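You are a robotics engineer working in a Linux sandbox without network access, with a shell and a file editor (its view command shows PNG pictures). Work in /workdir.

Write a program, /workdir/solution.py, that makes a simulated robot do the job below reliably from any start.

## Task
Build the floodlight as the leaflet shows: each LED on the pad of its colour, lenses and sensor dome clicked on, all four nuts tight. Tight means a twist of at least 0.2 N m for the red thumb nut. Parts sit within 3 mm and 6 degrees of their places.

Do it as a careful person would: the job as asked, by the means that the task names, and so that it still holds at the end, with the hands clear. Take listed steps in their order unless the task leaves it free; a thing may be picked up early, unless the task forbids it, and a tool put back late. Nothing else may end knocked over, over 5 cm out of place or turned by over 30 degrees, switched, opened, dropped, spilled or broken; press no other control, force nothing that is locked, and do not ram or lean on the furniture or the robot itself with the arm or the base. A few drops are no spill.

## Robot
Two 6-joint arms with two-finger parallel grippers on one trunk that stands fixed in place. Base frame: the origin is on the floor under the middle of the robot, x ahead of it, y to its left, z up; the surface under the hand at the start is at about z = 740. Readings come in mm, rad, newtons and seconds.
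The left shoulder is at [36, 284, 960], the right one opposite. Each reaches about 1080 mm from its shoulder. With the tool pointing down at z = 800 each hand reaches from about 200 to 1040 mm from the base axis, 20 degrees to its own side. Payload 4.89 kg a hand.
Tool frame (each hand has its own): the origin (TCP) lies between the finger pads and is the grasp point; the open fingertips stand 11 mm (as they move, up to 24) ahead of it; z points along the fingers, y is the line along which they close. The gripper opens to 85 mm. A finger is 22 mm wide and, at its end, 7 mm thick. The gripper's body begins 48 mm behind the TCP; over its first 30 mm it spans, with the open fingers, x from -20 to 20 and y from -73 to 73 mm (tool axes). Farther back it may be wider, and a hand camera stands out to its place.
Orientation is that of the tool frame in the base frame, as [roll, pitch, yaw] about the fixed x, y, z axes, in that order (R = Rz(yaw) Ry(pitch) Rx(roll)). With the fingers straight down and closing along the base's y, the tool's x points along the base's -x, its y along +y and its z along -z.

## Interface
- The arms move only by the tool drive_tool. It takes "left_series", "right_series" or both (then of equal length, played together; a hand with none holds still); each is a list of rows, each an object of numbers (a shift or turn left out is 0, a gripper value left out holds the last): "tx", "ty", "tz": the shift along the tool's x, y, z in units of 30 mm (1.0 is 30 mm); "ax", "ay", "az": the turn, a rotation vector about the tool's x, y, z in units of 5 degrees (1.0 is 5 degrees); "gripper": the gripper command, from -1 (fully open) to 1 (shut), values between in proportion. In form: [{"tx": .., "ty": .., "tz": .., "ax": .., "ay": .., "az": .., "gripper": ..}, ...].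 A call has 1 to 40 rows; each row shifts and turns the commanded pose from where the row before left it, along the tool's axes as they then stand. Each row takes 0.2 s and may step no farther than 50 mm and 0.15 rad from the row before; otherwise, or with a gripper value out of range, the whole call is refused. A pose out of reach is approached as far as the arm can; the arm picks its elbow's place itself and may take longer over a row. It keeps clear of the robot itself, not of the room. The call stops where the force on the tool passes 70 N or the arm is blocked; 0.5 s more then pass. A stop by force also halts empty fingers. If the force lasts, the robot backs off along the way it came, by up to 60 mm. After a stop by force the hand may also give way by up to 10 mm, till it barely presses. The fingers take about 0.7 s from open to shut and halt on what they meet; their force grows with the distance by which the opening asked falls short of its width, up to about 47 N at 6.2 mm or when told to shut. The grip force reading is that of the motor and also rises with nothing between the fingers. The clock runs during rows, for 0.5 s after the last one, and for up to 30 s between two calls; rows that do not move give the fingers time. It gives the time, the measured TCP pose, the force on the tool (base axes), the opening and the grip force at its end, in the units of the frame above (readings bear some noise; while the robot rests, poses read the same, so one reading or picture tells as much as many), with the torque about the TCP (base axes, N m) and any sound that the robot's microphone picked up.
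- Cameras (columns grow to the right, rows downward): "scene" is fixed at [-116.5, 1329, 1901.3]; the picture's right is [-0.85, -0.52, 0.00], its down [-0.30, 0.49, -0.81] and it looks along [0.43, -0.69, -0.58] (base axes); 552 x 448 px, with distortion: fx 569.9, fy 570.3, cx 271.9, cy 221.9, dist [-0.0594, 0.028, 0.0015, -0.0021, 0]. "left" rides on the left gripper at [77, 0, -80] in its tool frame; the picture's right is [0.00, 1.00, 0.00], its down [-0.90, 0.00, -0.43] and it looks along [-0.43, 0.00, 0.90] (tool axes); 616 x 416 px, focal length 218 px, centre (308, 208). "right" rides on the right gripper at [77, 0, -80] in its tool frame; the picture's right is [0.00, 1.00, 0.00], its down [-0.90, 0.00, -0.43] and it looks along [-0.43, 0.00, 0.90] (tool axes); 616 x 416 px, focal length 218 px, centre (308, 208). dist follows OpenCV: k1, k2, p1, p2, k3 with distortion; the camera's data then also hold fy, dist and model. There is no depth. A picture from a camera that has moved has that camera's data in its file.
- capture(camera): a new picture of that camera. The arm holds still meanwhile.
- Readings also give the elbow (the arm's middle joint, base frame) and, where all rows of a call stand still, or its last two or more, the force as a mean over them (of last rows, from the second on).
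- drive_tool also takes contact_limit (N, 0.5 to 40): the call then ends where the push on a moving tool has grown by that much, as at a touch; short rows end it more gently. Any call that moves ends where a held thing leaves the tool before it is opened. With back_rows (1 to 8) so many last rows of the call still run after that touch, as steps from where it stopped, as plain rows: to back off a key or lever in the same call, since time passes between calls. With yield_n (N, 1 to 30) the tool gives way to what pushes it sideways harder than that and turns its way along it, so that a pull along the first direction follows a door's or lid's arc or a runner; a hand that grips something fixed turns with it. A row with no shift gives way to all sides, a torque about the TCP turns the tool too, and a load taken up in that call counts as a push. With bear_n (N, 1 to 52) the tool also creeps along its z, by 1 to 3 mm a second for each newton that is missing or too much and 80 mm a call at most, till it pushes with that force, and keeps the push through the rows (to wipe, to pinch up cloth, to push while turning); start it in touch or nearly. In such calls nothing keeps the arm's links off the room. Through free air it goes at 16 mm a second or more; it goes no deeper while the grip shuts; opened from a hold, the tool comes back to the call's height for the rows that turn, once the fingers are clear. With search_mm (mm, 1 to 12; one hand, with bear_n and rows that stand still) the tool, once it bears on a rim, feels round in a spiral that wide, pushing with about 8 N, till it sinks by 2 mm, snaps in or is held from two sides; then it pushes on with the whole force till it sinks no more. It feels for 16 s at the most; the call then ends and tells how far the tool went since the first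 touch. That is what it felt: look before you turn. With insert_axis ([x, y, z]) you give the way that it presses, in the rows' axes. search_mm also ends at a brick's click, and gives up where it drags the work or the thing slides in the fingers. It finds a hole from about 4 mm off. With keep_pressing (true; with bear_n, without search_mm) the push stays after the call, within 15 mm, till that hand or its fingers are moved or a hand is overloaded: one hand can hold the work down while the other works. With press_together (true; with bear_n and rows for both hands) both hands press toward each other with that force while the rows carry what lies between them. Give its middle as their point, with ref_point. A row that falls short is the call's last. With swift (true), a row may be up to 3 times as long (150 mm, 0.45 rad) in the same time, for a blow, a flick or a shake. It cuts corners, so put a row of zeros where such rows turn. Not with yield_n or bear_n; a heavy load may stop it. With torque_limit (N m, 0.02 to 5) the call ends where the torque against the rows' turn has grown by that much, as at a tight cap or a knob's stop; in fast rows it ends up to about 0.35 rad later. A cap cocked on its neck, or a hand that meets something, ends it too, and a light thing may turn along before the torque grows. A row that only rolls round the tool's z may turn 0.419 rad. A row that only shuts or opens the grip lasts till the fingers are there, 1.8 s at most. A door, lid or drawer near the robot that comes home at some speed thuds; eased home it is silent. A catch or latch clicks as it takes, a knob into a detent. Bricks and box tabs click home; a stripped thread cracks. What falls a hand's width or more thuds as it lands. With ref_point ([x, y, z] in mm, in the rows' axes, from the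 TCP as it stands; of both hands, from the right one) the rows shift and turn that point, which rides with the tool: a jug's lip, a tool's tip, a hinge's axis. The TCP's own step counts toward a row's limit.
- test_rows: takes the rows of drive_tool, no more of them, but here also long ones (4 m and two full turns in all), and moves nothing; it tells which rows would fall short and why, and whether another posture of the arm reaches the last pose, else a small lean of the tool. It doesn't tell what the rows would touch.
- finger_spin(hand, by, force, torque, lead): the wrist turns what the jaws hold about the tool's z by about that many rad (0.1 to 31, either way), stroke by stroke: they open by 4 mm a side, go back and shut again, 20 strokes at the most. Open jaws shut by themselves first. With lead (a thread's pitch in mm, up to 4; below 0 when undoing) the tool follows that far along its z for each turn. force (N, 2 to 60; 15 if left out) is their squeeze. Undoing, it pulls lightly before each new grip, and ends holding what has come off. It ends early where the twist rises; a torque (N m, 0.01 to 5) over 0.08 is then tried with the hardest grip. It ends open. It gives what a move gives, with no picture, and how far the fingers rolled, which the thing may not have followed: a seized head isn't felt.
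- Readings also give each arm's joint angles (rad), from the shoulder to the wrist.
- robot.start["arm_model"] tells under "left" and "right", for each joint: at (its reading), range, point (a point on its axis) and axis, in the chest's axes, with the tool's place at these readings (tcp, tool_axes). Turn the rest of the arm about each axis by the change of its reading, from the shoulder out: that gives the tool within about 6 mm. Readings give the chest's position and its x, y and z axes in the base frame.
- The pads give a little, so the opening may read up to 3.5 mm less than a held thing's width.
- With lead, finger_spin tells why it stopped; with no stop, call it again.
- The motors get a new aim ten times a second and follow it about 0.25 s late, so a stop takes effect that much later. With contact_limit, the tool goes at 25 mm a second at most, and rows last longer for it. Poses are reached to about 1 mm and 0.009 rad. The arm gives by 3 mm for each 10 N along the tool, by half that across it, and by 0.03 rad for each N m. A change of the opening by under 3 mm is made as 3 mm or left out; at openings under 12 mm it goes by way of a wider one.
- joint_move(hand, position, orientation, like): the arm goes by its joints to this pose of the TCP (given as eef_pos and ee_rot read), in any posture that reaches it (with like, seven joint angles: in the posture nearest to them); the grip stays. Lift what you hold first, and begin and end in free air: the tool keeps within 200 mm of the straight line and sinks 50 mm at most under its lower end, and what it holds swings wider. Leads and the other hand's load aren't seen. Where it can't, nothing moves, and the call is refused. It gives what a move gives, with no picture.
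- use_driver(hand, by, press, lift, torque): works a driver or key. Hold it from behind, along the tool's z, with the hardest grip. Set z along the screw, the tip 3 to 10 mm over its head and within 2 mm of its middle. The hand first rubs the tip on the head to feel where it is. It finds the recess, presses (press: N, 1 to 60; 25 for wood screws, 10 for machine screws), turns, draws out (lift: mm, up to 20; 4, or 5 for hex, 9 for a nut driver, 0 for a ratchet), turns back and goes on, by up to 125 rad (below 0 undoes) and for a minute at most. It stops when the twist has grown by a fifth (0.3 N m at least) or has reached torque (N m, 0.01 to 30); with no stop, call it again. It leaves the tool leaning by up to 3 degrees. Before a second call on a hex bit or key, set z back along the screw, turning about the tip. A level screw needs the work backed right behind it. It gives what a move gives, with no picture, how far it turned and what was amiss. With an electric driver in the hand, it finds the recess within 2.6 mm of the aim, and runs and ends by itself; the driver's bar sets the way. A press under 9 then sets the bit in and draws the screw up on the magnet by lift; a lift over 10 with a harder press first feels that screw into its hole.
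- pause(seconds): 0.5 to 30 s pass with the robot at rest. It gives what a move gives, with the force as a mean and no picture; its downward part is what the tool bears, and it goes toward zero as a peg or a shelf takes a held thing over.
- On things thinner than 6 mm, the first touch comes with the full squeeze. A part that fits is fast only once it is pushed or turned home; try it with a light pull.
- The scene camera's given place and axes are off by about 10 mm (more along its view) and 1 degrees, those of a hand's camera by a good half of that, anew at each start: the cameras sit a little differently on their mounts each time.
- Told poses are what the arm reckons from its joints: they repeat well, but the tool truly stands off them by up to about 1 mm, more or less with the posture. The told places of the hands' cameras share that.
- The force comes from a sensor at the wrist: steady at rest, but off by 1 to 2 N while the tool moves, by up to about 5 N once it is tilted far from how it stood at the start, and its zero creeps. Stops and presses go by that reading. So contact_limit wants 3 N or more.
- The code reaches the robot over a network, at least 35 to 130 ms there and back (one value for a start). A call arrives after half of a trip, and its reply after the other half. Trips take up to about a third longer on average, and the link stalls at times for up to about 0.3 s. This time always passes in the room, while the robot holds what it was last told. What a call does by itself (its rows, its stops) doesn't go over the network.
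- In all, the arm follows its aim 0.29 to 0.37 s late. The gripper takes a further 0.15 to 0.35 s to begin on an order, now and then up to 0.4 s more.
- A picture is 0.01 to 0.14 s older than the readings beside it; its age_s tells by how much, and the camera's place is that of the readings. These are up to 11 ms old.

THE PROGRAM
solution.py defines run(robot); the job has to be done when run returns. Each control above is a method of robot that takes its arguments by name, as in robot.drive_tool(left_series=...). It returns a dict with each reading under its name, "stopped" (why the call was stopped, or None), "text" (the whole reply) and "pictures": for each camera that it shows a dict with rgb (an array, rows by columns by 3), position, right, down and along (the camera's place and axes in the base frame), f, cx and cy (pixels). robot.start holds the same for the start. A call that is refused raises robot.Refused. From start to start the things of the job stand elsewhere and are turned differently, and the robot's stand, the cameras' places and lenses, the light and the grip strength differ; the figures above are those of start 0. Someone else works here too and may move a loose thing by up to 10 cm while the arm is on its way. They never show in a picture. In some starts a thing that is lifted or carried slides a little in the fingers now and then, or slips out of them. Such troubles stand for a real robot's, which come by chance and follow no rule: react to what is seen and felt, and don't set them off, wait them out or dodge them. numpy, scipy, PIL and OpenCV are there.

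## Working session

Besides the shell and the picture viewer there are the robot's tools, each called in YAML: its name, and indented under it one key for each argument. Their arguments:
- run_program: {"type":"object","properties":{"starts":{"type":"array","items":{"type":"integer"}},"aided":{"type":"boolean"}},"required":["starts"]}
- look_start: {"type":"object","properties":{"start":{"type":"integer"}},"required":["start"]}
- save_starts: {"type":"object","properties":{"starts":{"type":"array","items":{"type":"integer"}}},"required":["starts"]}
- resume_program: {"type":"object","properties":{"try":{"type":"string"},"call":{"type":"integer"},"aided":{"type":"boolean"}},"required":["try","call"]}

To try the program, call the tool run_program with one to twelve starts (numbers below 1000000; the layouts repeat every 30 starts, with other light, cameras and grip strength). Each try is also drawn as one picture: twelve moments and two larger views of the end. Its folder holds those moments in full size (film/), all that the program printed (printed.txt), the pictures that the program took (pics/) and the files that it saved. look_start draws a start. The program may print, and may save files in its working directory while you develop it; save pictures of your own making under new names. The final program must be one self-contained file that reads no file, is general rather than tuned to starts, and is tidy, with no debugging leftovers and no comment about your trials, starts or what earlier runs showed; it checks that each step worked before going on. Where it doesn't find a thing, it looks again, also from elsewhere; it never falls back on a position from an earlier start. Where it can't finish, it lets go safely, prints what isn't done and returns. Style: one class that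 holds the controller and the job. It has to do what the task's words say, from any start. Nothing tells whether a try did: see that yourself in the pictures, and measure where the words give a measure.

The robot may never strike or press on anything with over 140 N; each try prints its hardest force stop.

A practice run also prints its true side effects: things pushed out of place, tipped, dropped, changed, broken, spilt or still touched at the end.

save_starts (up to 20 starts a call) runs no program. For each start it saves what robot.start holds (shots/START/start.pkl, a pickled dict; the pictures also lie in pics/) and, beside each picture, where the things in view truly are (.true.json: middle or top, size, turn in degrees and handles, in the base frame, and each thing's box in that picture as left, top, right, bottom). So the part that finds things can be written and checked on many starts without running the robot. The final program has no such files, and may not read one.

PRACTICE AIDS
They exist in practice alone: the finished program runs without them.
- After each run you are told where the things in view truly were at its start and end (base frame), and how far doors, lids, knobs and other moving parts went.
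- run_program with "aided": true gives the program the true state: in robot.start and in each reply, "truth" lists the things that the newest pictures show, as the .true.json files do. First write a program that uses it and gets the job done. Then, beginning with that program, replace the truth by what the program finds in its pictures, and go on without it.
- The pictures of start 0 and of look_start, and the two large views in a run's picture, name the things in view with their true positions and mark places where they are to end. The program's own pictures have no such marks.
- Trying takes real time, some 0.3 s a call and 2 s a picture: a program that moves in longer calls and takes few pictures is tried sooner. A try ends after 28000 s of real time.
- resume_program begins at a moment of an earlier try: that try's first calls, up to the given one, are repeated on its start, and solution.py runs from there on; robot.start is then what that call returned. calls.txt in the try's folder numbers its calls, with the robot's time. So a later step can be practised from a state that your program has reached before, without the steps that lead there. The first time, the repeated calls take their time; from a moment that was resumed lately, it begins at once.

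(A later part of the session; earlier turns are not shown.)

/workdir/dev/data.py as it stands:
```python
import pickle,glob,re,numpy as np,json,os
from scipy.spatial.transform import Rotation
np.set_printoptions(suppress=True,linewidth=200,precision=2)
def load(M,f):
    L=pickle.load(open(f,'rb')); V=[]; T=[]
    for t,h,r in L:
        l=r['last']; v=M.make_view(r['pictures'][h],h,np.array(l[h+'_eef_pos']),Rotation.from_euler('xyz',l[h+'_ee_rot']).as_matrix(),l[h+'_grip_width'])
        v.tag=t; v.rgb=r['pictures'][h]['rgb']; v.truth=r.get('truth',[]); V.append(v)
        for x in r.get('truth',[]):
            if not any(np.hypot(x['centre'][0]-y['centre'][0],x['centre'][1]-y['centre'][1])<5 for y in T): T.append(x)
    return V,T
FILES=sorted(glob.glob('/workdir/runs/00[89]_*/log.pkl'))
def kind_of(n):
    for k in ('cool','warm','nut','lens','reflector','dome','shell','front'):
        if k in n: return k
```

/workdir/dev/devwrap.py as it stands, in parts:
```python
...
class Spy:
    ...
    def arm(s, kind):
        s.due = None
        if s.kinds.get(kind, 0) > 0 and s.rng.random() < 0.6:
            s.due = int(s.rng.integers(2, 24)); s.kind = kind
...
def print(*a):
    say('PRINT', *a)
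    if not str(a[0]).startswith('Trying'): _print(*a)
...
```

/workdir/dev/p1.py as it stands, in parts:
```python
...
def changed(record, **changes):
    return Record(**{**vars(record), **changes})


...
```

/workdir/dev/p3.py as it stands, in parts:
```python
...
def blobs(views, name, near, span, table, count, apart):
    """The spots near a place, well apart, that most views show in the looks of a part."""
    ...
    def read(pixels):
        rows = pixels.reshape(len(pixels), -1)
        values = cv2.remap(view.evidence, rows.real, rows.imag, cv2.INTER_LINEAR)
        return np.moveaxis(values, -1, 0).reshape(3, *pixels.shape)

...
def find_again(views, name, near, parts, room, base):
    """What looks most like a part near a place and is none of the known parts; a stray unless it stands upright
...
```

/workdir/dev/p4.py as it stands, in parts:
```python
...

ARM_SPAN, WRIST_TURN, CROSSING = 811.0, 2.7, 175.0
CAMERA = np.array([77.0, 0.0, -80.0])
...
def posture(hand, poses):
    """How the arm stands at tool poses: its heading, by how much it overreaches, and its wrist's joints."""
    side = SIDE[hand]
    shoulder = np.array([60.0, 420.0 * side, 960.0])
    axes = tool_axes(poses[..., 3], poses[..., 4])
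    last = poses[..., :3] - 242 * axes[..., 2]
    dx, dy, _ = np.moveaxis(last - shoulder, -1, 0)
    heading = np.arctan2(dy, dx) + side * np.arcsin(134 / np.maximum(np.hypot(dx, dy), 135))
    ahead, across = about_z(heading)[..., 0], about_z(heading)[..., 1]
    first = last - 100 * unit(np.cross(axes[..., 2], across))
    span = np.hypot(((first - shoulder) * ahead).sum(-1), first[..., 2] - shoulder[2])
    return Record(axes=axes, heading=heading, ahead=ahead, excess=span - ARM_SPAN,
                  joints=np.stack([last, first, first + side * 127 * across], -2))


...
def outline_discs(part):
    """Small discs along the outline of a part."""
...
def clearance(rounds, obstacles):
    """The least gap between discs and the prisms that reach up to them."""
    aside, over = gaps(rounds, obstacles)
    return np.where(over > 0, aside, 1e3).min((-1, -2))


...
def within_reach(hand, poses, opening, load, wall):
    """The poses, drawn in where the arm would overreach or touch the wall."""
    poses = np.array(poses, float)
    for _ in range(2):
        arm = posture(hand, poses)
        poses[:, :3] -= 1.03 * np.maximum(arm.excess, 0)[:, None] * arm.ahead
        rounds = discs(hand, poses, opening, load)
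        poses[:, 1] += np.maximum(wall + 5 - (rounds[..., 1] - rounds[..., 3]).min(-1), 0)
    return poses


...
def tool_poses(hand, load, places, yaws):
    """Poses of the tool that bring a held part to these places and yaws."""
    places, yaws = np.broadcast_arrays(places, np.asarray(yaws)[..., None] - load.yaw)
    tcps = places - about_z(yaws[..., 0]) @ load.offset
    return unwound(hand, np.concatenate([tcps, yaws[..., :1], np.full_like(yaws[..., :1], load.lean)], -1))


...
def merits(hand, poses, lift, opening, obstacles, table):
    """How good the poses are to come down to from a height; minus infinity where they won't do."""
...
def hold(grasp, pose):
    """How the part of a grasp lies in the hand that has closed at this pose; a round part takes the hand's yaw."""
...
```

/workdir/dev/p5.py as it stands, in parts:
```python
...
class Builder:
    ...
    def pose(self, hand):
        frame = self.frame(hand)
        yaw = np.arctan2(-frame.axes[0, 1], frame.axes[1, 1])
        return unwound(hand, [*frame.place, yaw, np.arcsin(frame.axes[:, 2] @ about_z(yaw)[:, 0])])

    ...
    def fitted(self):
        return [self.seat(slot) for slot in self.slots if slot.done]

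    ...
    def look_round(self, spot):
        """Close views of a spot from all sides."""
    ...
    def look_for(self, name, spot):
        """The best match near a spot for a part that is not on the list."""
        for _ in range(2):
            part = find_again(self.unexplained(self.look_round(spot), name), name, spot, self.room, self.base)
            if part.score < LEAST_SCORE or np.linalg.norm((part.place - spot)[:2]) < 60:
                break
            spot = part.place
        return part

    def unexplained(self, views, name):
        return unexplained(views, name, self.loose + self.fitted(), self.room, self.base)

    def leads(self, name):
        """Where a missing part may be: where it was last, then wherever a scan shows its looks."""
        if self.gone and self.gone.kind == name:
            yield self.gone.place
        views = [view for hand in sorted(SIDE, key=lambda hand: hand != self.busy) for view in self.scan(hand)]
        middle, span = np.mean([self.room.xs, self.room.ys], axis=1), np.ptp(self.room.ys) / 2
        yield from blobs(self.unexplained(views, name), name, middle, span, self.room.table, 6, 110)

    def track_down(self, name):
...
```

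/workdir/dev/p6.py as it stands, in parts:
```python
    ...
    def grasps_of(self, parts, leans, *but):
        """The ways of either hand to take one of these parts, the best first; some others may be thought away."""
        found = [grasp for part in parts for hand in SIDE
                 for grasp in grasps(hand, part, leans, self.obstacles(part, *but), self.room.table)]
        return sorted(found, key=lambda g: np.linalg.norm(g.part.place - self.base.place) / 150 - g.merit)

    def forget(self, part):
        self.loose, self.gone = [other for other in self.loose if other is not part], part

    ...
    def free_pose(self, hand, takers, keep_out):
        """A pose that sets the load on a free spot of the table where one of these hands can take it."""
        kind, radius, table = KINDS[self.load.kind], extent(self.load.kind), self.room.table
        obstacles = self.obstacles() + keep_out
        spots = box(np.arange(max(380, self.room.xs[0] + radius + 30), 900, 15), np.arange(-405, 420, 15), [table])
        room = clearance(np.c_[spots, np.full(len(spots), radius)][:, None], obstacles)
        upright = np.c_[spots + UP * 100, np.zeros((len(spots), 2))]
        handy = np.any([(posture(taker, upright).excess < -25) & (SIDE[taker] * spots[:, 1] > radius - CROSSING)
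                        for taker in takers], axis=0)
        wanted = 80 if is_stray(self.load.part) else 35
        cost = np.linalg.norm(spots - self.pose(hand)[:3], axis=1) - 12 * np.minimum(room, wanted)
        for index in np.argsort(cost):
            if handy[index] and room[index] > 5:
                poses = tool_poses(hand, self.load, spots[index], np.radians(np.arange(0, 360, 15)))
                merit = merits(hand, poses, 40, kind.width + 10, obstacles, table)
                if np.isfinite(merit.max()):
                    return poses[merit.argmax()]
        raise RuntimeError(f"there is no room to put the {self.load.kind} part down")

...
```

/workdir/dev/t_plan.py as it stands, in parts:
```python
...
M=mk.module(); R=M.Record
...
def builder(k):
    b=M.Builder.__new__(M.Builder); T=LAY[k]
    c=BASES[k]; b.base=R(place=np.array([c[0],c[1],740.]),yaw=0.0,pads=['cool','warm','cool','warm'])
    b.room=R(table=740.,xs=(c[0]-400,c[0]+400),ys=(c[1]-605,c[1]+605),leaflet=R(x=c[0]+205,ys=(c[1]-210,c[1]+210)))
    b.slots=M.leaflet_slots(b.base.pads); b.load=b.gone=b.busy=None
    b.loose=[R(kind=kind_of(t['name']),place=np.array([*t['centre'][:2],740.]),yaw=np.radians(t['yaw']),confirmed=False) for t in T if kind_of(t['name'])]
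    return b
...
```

```bash
cd /workdir/dev && cat devwrap.py build.py ev.sh; ls /workdir/runs | tail -30
```

```text
# ======== development wrapper
import pickle, time, traceback
np.set_printoptions(suppress=True, precision=2, linewidth=200)
INJECT = @INJECT@
LOG, OUT, CUR = [], [], [None]
def say(*a):
    OUT.append(' '.join(str(x) for x in a))
def _r(x):
    return np.round(np.asarray(x, float), 2).tolist()
def _copy(r):
    return None if r is None else Record(**{k: (v.copy() if isinstance(v, np.ndarray) else v) for k, v in vars(r).items()})
_fit = fit
def fit(views, edges, guess, span, swing=0.0):
    r = _fit(views, edges, guess, span, swing)
    if len(views) == 1:
        say('   fit', getattr(views[0], 'idx', -1), 'n', len(edges), 'at', _r(r.place), 'd', _r((r.place - guess.place)[:2]), 'dyaw %.2f sc %.2f' % (np.degrees(r.yaw - guess.yaw), r.score))
        LOG.append(('fit', getattr(views[0], 'idx', -1), edges, Record(place=guess.place.copy(), yaw=guess.yaw), span, swing, _copy(r), CUR[0]))
    return r
_drift = drift
def drift(a, b, part):
    d = _drift(a, b, part); say('   drift', a.idx, b.idx, d); return d
_again = find_again
def find_again(views, name, near, *rest):
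    t0 = time.process_time(); r = _again(views, name, near, *rest); b = B[0]
    LOG.append(('again', [v.idx for v in views], name, near.copy(), [_copy(p) for p in b.loose], b.fitted(), _copy(b.room), _copy(b.base), _copy(r)))
    T = [t for t in {str(t['centre']): t for ts in b.robot.truth for t in ts}.values() if name in t['name'] and not any(np.hypot(*(p.place[:2] - t['centre'][:2])) < 6 and p.kind == name for p in b.loose + b.fitted())]
    say('   again', views[0].idx, name, 'near', _r(near), '->', r and (_r(getattr(r, 'middle', r.place)), 'tilt %.0f' % np.degrees(np.arccos(np.clip(axes_of(r)[2, 2], -1, 1))), 'stray' if is_stray(r) else 'upright', round(float(r.score))),
        'TRUE', [(t['centre'], t.get('tilt')) for t in T], '%.0fs' % (time.process_time() - t0))
    return r
B = [None]
class Spy:
    def __init__(s, r):
        s.r = r; s.start = r.start; s.Refused = r.Refused; s.n = 0; s.pic = None; s.truth = []; s.due = None
        s.rng = np.random.default_rng(int(r.start['pictures']['left']['rgb'].sum()) if 'left' in r.start.get('pictures', {}) else 1)
        s.kinds = INJECT[s.rng.integers(len(INJECT))] if INJECT else {}
        s.kinds = dict(s.kinds)
    def arm(s, kind):
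        s.due = None
        if s.kinds.get(kind, 0) > 0 and s.rng.random() < 0.6:
            s.due = int(s.rng.integers(2, 24)); s.kind = kind
    def raw(s, name, **kw):
        s.n += 1; r = getattr(s.r, name)(**kw)
        if name == 'capture':
            s.pic = r; s.truth = s.truth[-4:] + [r.get('truth') or []]
        else:
            h = kw.get('hand') or ('left' if 'left_series' in kw else 'right'); rows = kw.get(h + '_series', [])
            say(' ', s.n, '%.0fs' % r['time_s'], h[0], name[:6], len(rows), {k: v for k, v in kw.items() if not k.endswith('series') and k != 'hand'} or '', r[h + '_eef_pos'], 'F', r[h + '_force'], 'w', r[h + '_grip_width'], (r['stopped'] or '')[:70], r.get('heard') or '', r.get('fingers rolled') or '')
        return r
    def __getattr__(s, name):
        return lambda **kw: s.raw(name, **kw)
    def drive_tool(s, **kw):
        key = 'left_series' if 'left_series' in kw else 'right_series'; rows = kw[key]; load = B[0].load
        if s.due is not None and load and 'tx' in rows[0]:
            if s.due < len(rows):
                w = KINDS[load.kind].width; rows = [dict(r) for r in rows[:s.due + 3]]; rows[s.due]['gripper'] = 1 - 2 * (w + 8) / 85
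                s.due = None; s.kinds[s.kind] -= 1; say('   INJECT', load.kind)
                s.raw('drive_tool', **{**kw, key: rows})
                return {**s.raw('pause', seconds=0.5), 'stopped': 'injected: the held thing left the tool'}
            s.due -= len(rows)
        return s.raw('drive_tool', **kw)
class Dev(Builder):
    def look(s, hand):
        v = Builder.look(s, hand); v.idx = sum(e[0] == 'view' for e in LOG); r = s.robot.pic
        p = dict(r['pictures'][hand]); p['rgb'] = cv2.imencode('.png', p['rgb'])[1]
        LOG.append(('view', v.idx, hand, p, v.tcp, v.tool, v.opening, s.mount[hand], r.get('truth'), s.robot.n, CUR[0]))
        say('   view', v.idx, 'call', s.robot.n); return v
    def build(s):
        if 'drops' not in s.robot.kinds: return Builder.build(s)
        s.get_bearings(); rng = s.robot.rng; plan = s.robot.kinds['drops']
        for k in rng.permutation(len(plan)):
            name, where = plan[k].split('@'); name = rng.choice(['cool', 'warm']) if name == 'led' else name
            try:
                s.make_safe()
                tgt = {'base': s.base}.get(where) or [p for p in s.loose if p.kind == where][-1]
                g = next(g for g in s.grasps_of([p for p in s.loose if p.kind == name and p is not tgt], [0.0]) if SIDE[g.hand] * tgt.place[1] > -120)
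                if not s.pick(g): continue
                xy = tgt.place[:2] + rng.uniform(-1, 1, 2) * (80 if where in ('base', *LARGE) else 20); say('   INJECT', plan[k])
                s.travel(g.hand, np.r_[xy, s.room.table + rng.uniform(15, 70) - s.load.offset[2], s.pose(g.hand)[3:]]); s.let_go(g.hand)
                for n in range(3):
                    try: s.make_safe(); s.account(); say('! OK'); break
                    except RuntimeError as e: say('! retry', e)
                else:
                    say('! LOST'); s.make_safe(); s.gone = None
                    T = [t for ts in s.robot.truth for t in ts]; s.loose = [p for p in s.loose if not is_stray(p)]
                    for nm, c in (Counter(x.kind for x in s.open_slots()) - Counter(p.kind for p in s.loose)).items():
                        for x in [x for x in s.slots if x.kind == nm][:c]: s.slots = [y for y in s.slots if y is not x]
            except (StopIteration, IndexError): pass
            except RuntimeError as e:
                say('! prep', e); s.attempt(s.account)
def _trace(name):
    f = getattr(Builder, name)
    def g(s, *a):
        show = [(x.kind, _r(getattr(x, 'middle', getattr(x, 'place', 0)))) if hasattr(x, 'kind') else (x.hand, x.part.kind, _r(x.pose), x.opening, round(float(x.merit), 1), _r(x.swing)) if hasattr(x, 'merit') else _r(x) if isinstance(x, np.ndarray) else x if isinstance(x, (str, int, float)) else '.' for x in a]
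        old = CUR[0]; CUR[0] = name; say('>', name, *show)
        try: r = f(s, *a)
        except RuntimeError as e:
            if not hasattr(e, 'told'): e.told = 1; say('!', name, e)
            raise
        finally: CUR[0] = old
        if name == 'feel': say('< feel %.2f' % r[0], 'miss', _r((s.pose(a[0]) - a[1])[[0, 1, 3]]))
        if name == 'get_bearings': say('< parts', len(s.loose), 'table', s.room.table, 'base', _r(s.base.place), [(p.kind, _r(p.place[:2])) for p in s.loose])
        if name == 'check': say('< check', r)
        if name == 'pick' and r:
            say('< load', _r(s.load.offset), round(s.load.yaw, 3))
            if is_stray(a[0].part): s.robot.due = None
            else: s.robot.arm(s.load.kind)
        return r
    setattr(Dev, name, g)
for _n in 'bring make_room pick put_down shift_aside set_in check feel get_bearings pull_base calibrate_hand screw_down sight look_for fasten push_aside'.split(): _trace(_n)
_print = print
def print(*a):
    say('PRINT', *a)
    if not str(a[0]).startswith('Trying'): _print(*a)
def run(robot):
    t0 = time.time(); b = B[0] = Dev(Spy(robot))
    try: b.run()
    except Exception: print(traceback.format_exc()[-900:])
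    finally:
        print('calls', b.robot.n, 'sim %.0f s' % b.reading['time_s'], 'real %.0f s' % (time.time() - t0), 'retries', sum(l.startswith('PRINT Trying') for l in OUT))
        open('trace.txt', 'w').write('\n'.join(OUT) + '\n')
        for k in range(0, len(LOG), 70): pickle.dump(LOG[k:k + 70], open('log%02d.pkl' % (k // 70), 'wb'))
import sys,mk
P={'d1':{'drops':'lens@front lens@front reflector@front reflector@shell nut@front nut@shell dome@front dome@shell dome@base led@shell lens@lens reflector@reflector nut@base lens@shell'.split()},'d2':{'drops':'front@base shell@base front@lens shell@reflector shell@nut front@nut dome@base dome@base nut@base nut@base'.split()},'led':{'cool':2,'warm':2},'ref':{'reflector':4},'lens':{'lens':4},'large':{'shell':2,'front':2,'dome':2},'nut':{'nut':4,'dome':2}}
inj=[{k:n for p in a.split('+') for k,n in P[p].items()} for a in sys.argv[1:] if a!='final']
open('/workdir/solution.py','w').write(mk.source()+('' if 'final' in sys.argv else open(mk.D+'/devwrap.py').read().replace('@INJECT@',repr(inj))))
#!/bin/bash
grep -E "INJECT|again|^!|> push_aside|> fasten|> pick .* [-]?[01]\.[0-9]*[1-9]$" /workdir/runs/$1/trace.txt | grep -v '^PRINT' | sed -e 's/\.0\b//g' -e 's/\([0-9][0-9]\)\.[0-9]*/\1/g' -e 's/, /,/g' -e 's/near \[[^]]*\] //' -e "s/'//g; s/ the / /g; s/ part / /; s/has slipped out of.*/slip/; s/^ *//; s/[][()]//g; s/tilt //" | cut -c1-${2:-120}
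019_start0
020_start63
020_start64
020_start65
020_start66
020_start68
020_start72
020_start75
020_start77
020_start82
020_start83
020_start85
020_start89
021_start90
021_start91
021_start92
022_start100
022_start101
022_start102
022_start93
022_start94
022_start95
022_start96
022_start97
022_start98
022_start99
023_start103
023_start104
023_start109
023_start110
```

```bash
cd /workdir/dev && for r in 023_start103 023_start104 023_start109 023_start110; do echo == $r; grep -nE "did not get|no room" /workdir/runs/$r/trace.txt | head -3; done; cat t_plan3.py | head -40; cat mk.py
```

```text
== 023_start103
== 023_start104
767:! put_down there is no room to put the shell part down
768:! retry there is no room to put the shell part down
770:! put_down there is no room to put the shell part down
== 023_start109
205:! put_down the left arm did not get to its goal: None
206:! retry the left arm did not get to its goal: None
209:! put_down the left arm did not get to its goal: None
== 023_start110
887:! put_down the left arm did not get to its goal: None
888:! retry the left arm did not get to its goal: None
891:! put_down the left arm did not get to its goal: None
from t_plan import *
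rng=np.random.default_rng(1)
def posed(name,xy,axes,z):
    h=M.KINDS[name].height/2; place=np.r_[xy,0]-axes[:,2]*h; place[2]=z-(M.surface(name)@axes[2]).min()
    return R(kind=name,place=place,axes=axes,middle=place+axes[:,2]*h)
for name,tilt in [('nut',90),('reflector',61.6),('reflector',180),('lens',180),('lens',90),('cool',0),('cool',180),('cool',90),('dome',90),('dome',180)][int(sys.argv[1])::2]:
  out=[]
  for where in ('beside','on'):
    res=[]
    for n in range(12):
        b=builder(0); b.loose=[]; step=[s.step for s in b.slots if s.kind==name][0]
        for s in b.slots: s.done=s.step<step or s.step==step and name!='dome' and rng.random()<0.4
        ax=M.about_z(rng.uniform(0,6.3))@M.turn([0,np.radians(tilt),0])
        if where=='beside':
            A=M.about_z(M.QUARTER*rng.choice([1,2,3]))[:2,:2]; y=rng.uniform(-80,80)
            for d in range(88,140):
                part=posed(name,b.base.place[:2]+A@[d,y],ax,740); P=M.placed(M.surface(name),part)
                if M.clearance(np.c_[P,np.zeros(len(P))],b.things())>0: break
        else:
            part=posed(name,b.base.place[:2]+rng.uniform(-62,62,2),ax,740); P=M.placed(M.surface(name),part)
            up=M.headroom(np.c_[P,np.zeros(len(P))],b.things(),0,0); part.place[2]+=up; part.middle[2]+=up
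        b.loose=[part]; w=b.grasps_of([part],M.LEANS)
        if w: res.append('G' if w[0].swing or not tilt else 'g')
        else:
            t0=time.time(); p=max((M.shove(h,part,b.obstacles(part),740.) for h in M.SIDE),key=lambda p:p.merit); res.append('p%.0f'%p.merit if np.isfinite(p.merit) else '-')
    out.append(' '.join(res))
  print(name,tilt,' | '.join(out),flush=True)
print(time.time()-t0)
import sys,types,os
D=os.path.dirname(os.path.abspath(__file__))
def source(n=9): return ''.join(open(f'{D}/p{k}.py').read() for k in range(1,n+1) if os.path.exists(f'{D}/p{k}.py'))
def module(n=9):
    M=types.ModuleType('M'); exec(compile(source(n),'solution.py','exec'),M.__dict__); return M
```

```bash
cd /workdir/dev && sed -n 195,212p /workdir/runs/023_start109/trace.txt | cut -c1-170; echo; sed -n 878,892p /workdir/runs/023_start110/trace.txt | cut -c1-170; echo; sed -n 752,770p /workdir/runs/023_start104/trace.txt | cut -c1-170; sed -n 1,40p t_plan.py; python - <<'E'
import pickle
s=pickle.load(open('/workdir/shots/0/start.pkl','rb'))
import json
for h in ('left',):
    m=s['arm_model'][h]
    print(json.dumps(m)[:1500])
E
```

```text
  159 330s l drive_ 2  [583.7, 434.7, 826.6] F [0.1, -0.5, 0.0] w 63.9   
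  160 332s l drive_ 10 {'contact_limit': 4} [583.9, 435.0, 780.4] F [-0.3, -0.4, 0.4] w 63.9   
  161 334s l drive_ 1  [583.8, 435.0, 780.4] F [-0.1, -0.5, 0.3] w 49.6   
   view 51 call 162
  163 335s l drive_ 4 {'contact_limit': 10} [583.8, 434.8, 800.7] F [0.1, 0.9, 0.0] w 49.6   
  164 337s l drive_ 5  [583.5, 434.7, 814.8] F [-0.1, 0.3, -0.9] w 49.6   
  165 340s l drive_ 13  [583.0, 434.5, 815.1] F [-0.3, -0.7, -0.9] w 49.6   
< load [10.43, -0.32, -44.19] 0.0
> put_down left . .
  166 343s l drive_ 13  [434.5, 410.4, 800.7] F [-0.6, 0.6, -1.9] w 49.6   
! put_down the left arm did not get to its goal: None
! retry the left arm did not get to its goal: None
> put_down left .
  167 344s l drive_ 7  [433.7, 409.7, 800.9] F [-0.7, 0.3, -2.0] w 49.6   
! put_down the left arm did not get to its goal: None
! retry the left arm did not get to its goal: None
> put_down left .
  168 346s l drive_ 7  [433.7, 409.7, 800.9] F [-0.7, 0.1, -2.1] w 49.6   

  724 1591s l drive_ 10 {'contact_limit': 4} [597.7, 455.0, 780.4] F [0.9, -0.8, 0.0] w 63.9   
  725 1593s l drive_ 1  [597.6, 455.1, 780.4] F [0.6, -0.7, 0.4] w 49.6   
   view 261 call 726
  727 1594s l drive_ 4 {'contact_limit': 10} [597.2, 455.1, 800.3] F [0.9, -0.8, -0.9] w 49.6   
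  728 1596s l drive_ 5  [597.4, 455.0, 815.2] F [0.9, -0.6, 0.0] w 49.6   
  729 1600s l drive_ 13  [597.8, 454.6, 814.9] F [-1.3, -0.4, -0.8] w 49.6   
< load [10.63, 0.15, -43.82] 0.0
> put_down left . .
  730 1602s l drive_ 12  [443.7, 409.6, 799.5] F [-0.2, 0.7, -0.5] w 49.6   
! put_down the left arm did not get to its goal: None
! retry the left arm did not get to its goal: None
> put_down left .
  731 1604s l drive_ 6  [443.9, 409.7, 799.3] F [-0.1, 0.8, -0.6] w 49.6   
! put_down the left arm did not get to its goal: None
! retry the left arm did not get to its goal: None

> pick ('left', 'shell', [835.69, 356.15, 791.88, 0.02, 0.0], 17.0, 11.9, 0.0)
  628 1394s l drive_ 1  [923.8, 277.1, 880.5] F [0.4, 0.7, 0.2] w 16.8   
  629 1400s l drive_ 23  [835.4, 355.9, 829.4] F [1.0, 0.4, -0.1] w 16.8   
  630 1401s l drive_ 1 {'contact_limit': 4} [835.3, 355.9, 829.3] F [0.9, 0.4, -0.1] w 16.8   
   view 242 call 631
   fit 242 n 1 at [837.64, 274.0, 739.87] d [-0.1, 0.32] dyaw 0.06 sc 0.73
  632 1402s l drive_ 2  [835.8, 357.2, 828.8] F [0.7, 0.3, 0.1] w 16.8   
  633 1404s l drive_ 2  [835.9, 355.9, 829.2] F [1.1, 0.7, -0.1] w 16.8   
  634 1405s l drive_ 2  [836.0, 356.8, 829.2] F [1.0, 0.7, -0.3] w 16.8   
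  635 1406s l drive_ 2  [835.1, 356.7, 829.4] F [1.1, 0.6, 0.2] w 16.8   
  636 1408s l drive_ 8 {'contact_limit': 4} [834.8, 356.4, 791.4] F [1.1, 0.8, 0.5] w 16.8   
  637 1410s l drive_ 1  [834.8, 356.4, 791.5] F [1.9, 0.5, 0.4] w 2.8   
   view 243 call 638
< load [0.7, -82.5, -51.63] 0.0
> put_down left . .
! put_down there is no room to put the shell part down
! retry there is no room to put the shell part down
> put_down left .
! put_down there is no room to put the shell part down
import pickle,time,numpy as np,mk,collections,sys
from data import kind_of
M=mk.module(); R=M.Record
LAY=pickle.load(open('LAY.pkl','rb'))
BASES={3:(820,15),4:(700,15),5:(810,-35),6:(800,-85),8:(750,-85),12:(650,15),15:(650,15),17:(800,-35),22:(800,15),25:(800,-35),29:(800,15),0:(700,15),23:(810,-35)}
def builder(k):
    b=M.Builder.__new__(M.Builder); T=LAY[k]
    c=BASES[k]; b.base=R(place=np.array([c[0],c[1],740.]),yaw=0.0,pads=['cool','warm','cool','warm'])
    b.room=R(table=740.,xs=(c[0]-400,c[0]+400),ys=(c[1]-605,c[1]+605),leaflet=R(x=c[0]+205,ys=(c[1]-210,c[1]+210)))
    b.slots=M.leaflet_slots(b.base.pads); b.load=b.gone=b.busy=None
    b.loose=[R(kind=kind_of(t['name']),place=np.array([*t['centre'][:2],740.]),yaw=np.radians(t['yaw']),confirmed=False) for t in T if kind_of(t['name'])]
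    return b
if __name__=='__main__':
  for k in map(int,sys.argv[1:]):
    b=builder(k); out=[]; t0=time.time()
    for slot in b.slots:
        seat=b.seat(slot); parts=[p for p in b.loose if p.kind==slot.kind]; takers=b.takers(seat)
        if not parts: continue
        g=next((g for g in b.grasps_of(parts,[0.0]) if (g.hand in takers or slot.kind=='shell') and b.entry(g.hand,seat,M.hold(g,g.pose)) is not None),None)
        if g is None:
            t1=time.time(); w=b.grasps_of(parts,M.LEANS); out.append('%s:SHIFT %s %.1fs'%(slot.kind[:3],w and '%.2f/%.0f'%(w[0].pose[4],w[0].merit),time.time()-t1)); part=w[0].part if w else parts[0]; b.forget(part)
        else:
            b.forget(g.part); b.load=M.hold(g,g.pose); pose=b.entry(g.hand,seat,b.load)
            P=M.route(g.hand,g.pose,M.raised(pose,M.SEATS[slot.kind].entry),M.KINDS[slot.kind].width,b.load,b.hurdles(),b.room)
            h=P[:,2]+b.load.offset[2]-740
            out.append('%s:m%.0f n%d h%.0f/%.0f e%.0f'%(slot.kind[:3],g.merit,len(P),np.median(h),h.max(),P[-1,2]-pose[2]))
        b.load=b.gone=None; slot.done=True
    print(k,b.base.place[:2],'%.0fs'%(time.time()-t0),' '.join(out))
{"at": [0.17139, 0.04904, 0.0, 1.84673, 1.89613, 1.5701, 0.17139], "range": [[-2.96706, 2.96706], [-1.65806, 1.95477], [0.0, 0.0], [0.03491, 2.86234], [-1.15192, 4.76475], [-2.96706, 2.96706], [-3.05433, 3.05433]], "point": [[60.0, 420.0, 0.0], [36.5, 284.0, 0.0], [36.5, 284.0, 0.0], [79.3, 409.6, 424.5], [445.4, 346.2, 299.4], [423.7, 221.0, 299.4], [522.3, 203.9, 199.4]], "axis": [[0.0, 0.0, -1.0], [0.1706, 0.9853, 0.0], [0.0, 0.0, 0.0], [0.1706, 0.9853, 0.0], [-0.1706, -0.9853, 0.0], [0.9853, -0.1706, 0.0004], [-0.0003, 0.0007, 1.0]], "slides": [false, false, false, false, false, false, false], "tcp": [522.3, 203.8, 57.4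], "tool_axes": [[-1.0, 0.0, -0.0003], [0.0, 1.0, -0.0007], [0.0003, -0.0007, -1.0]]}
```

```bash
cd /workdir/dev && python - <<'E'
import re
def sub(f,a,b):
    s=open(f).read(); assert s.count(a)==1,(f,a,s.count(a)); open(f,'w').write(s.replace(a,b))
sub('p5.py','''            part = find_again(self.unexplained(self.look_round(spot), name), name, spot, self.room, self.base)
''','''            part = find_again(self.look_round(spot), name, spot, self.loose + self.fitted(), self.room, self.base)
''')
sub('p5.py','''    def unexplained(self, views, name):
        return unexplained(views, name, self.loose + self.fitted(), self.room, self.base)

''','')
sub('p5.py','''        yield from blobs(self.unexplained(views, name), name, middle, span, self.room.table, 6, 110)
''','''        views = unexplained(views, name, self.loose + self.fitted(), self.room, self.base)
        yield from blobs(views, name, middle, span, self.room.table, 6, 110)
''')
sub('p4.py','ARM_SPAN, WRIST_TURN, CROSSING = 811.0, 2.7, 175.0','ARM_FOLD, ARM_SPAN, WRIST_TURN, CROSSING = 140.0, 811.0, 2.7, 175.0')
sub('p4.py','''    """How the arm stands at tool poses: its heading, by how much it overreaches, and its wrist's joints."""''',
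'''    """How the arm stands at tool poses: its heading, how far and which way they lie out of its reach,
    and its wrist's joints."""''')
sub('p4.py','''    return Record(axes=axes, heading=heading, ahead=ahead, excess=span - ARM_SPAN,
                  joints=np.stack([last, first, first + side * 127 * across], -2))''',
'''    return Record(axes=axes, heading=heading, excess=np.maximum(span - ARM_SPAN, ARM_FOLD - span),
                  outward=ahead * np.sign(span - ARM_SPAN / 2)[..., None],
                  joints=np.stack([last, first, first + side * 127 * across], -2))''')
sub('p4.py','''np.maximum(arm.excess, 0)[:, None] * arm.ahead''','''np.maximum(arm.excess, 0)[:, None] * arm.outward''')
sub('p4.py','''    """The poses, drawn in where the arm would overreach or touch the wall."""''','''    """The poses, shifted where the arm would not reach them or would touch the wall."""''')
sub('p6.py','''            if handy[index] and room[index] > 5:
                poses = tool_poses(hand, self.load, spots[index], np.radians(np.arange(0, 360, 15)))
                merit = merits(hand, poses, 40, kind.width + 10, obstacles, table)
                if np.isfinite(merit.max()):
                    return poses[merit.argmax()]
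''','''            if handy[index] and room[index] > kind.half - radius:
                yaws = np.radians(np.arange(0, 360, 15))
                poses = tool_poses(hand, self.load, spots[index], yaws)
                shapes = [outline_discs(changed(self.load, place=spots[index], yaw=yaw)) for yaw in yaws]
                merit = merits(hand, poses, 40, kind.width + 10, obstacles, table)
                merit[clearance(np.array(shapes), obstacles) < 3] = -np.inf
                if np.isfinite(merit.max()):
                    return poses[merit.argmax()]
''')
E
grep -n "\.ahead" p*.py; export OMP_NUM_THREADS=1 OPENBLAS_NUM_THREADS=1; cat > /tmp/t1.py <<'E'
import sys; sys.path.insert(0,'/workdir/dev')
from t_plan import *
for yaw in np.linspace(-1,2,7):
    print(round(yaw,1), [round(float(M.posture('left',np.array([434,410,801,yaw,l])).excess)) for l in (0.5,0.6,0.7,0.8)])
for k in (0,3,4,12,17,29):
    b=builder(k); out=[]
    for name in ('shell','front','lens'):
        part=[p for p in b.loose if p.kind==name][0]
        g=b.grasps_of([part],M.LEANS)[0]; b.forget(part); b.load=M.changed(M.hold(g,g.pose),part=part); b.pose=lambda h: g.pose
        t0=time.time()
        try: p=b.free_pose(g.hand,M.SIDE,[]); out.append((name,np.round(g.pose[:2]).tolist(),np.round(p,1).tolist(),round(time.time()-t0,1)))
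        except RuntimeError as e: out.append(str(e))
        b.loose.append(part); b.load=b.gone=None
    print(k,out)
E
python /tmp/t1.py
```

```text
-1.0 [-64, -57, -52, -51]
-0.5 [-7, 13, 32, 48]
0.0 [9, 30, 45, 51]
0.5 [-18, -6, 0, -2]
1.0 [-67, -63, -62, -64]
1.5 [-127, -132, -137, -143]
2.0 [-187, -202, -217, -232]
0 [('shell', [782.0, 313.0], [772.4, 379.7, 792.0, 0.3, 0.0], 0.0), ('front', [795.0, -215.0], [781.6, -210.0, 769.2, 0.1, 0.0], 0.0), ('lens', [637.0, -250.0], [635.0, -255.0, 765.2, 0.0, 0.0], 0.0)]
3 [('shell', [916.0, 320.0], [838.8, 337.5, 792.0, -0.0, 0.0], 0.0), ('front', [932.0, -208.0], [781.6, -390.0, 769.2, -0.1, 0.0], 0.0), ('lens', [688.0, -228.0], [685.0, -225.0, 765.2, 0.0, 0.0], 0.0)]
4 [('shell', [717.0, 204.0], [727.4, 175.3, 792.0, -0.3, 0.0], 0.0), ('front', [764.0, -188.0], [751.6, -240.0, 769.2, -0.0, 0.0], 0.0), ('lens', [536.0, 19.0], [530.0, 15.0, 765.2, 0.5, 0.0], 0.0)]
12 [('shell', [736.0, 312.0], [728.8, 322.5, 792.0, -0.0, 0.0], 0.0), ('front', [739.0, -245.0], [746.6, -315.0, 769.2, -0.0, 0.0], 0.0), ('lens', [365.0, -142.0], [380.0, -135.0, 765.2, 0.5, 0.0], 0.0)]
17 [('shell', [872.0, 240.0], [827.4, 175.3, 792.0, -0.3, 0.0], 0.0), ('front', [889.0, -286.0], [896.6, -345.0, 769.2, -0.1, 0.0], 0.0), ('lens', [680.0, -166.0], [680.0, -180.0, 765.2, 0.3, 0.0], 0.0)]
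29 [('shell', [896.0, 305.0], [878.8, 307.5, 792.0, -0.0, 0.0], 0.0), ('front', [895.0, -215.0], [866.6, -405.0, 769.2, -0.1, 0.0], 0.0), ('lens', [704.0, -120.0], [710.0, -135.0, 765.2, 0.3, 0.0], 0.0)]
```

```bash
cd /workdir/dev && python build.py led+large ref lens nut ref+lens led+nut && python -c "
import ast;ast.parse(open('/workdir/solution.py').read())" && wc /workdir/solution.py; df -h /workdir | tail -1
```

```text
 1873 11641 96865 /workdir/solution.py
/dev/vda        252G  5.0G   77G   7% /
```

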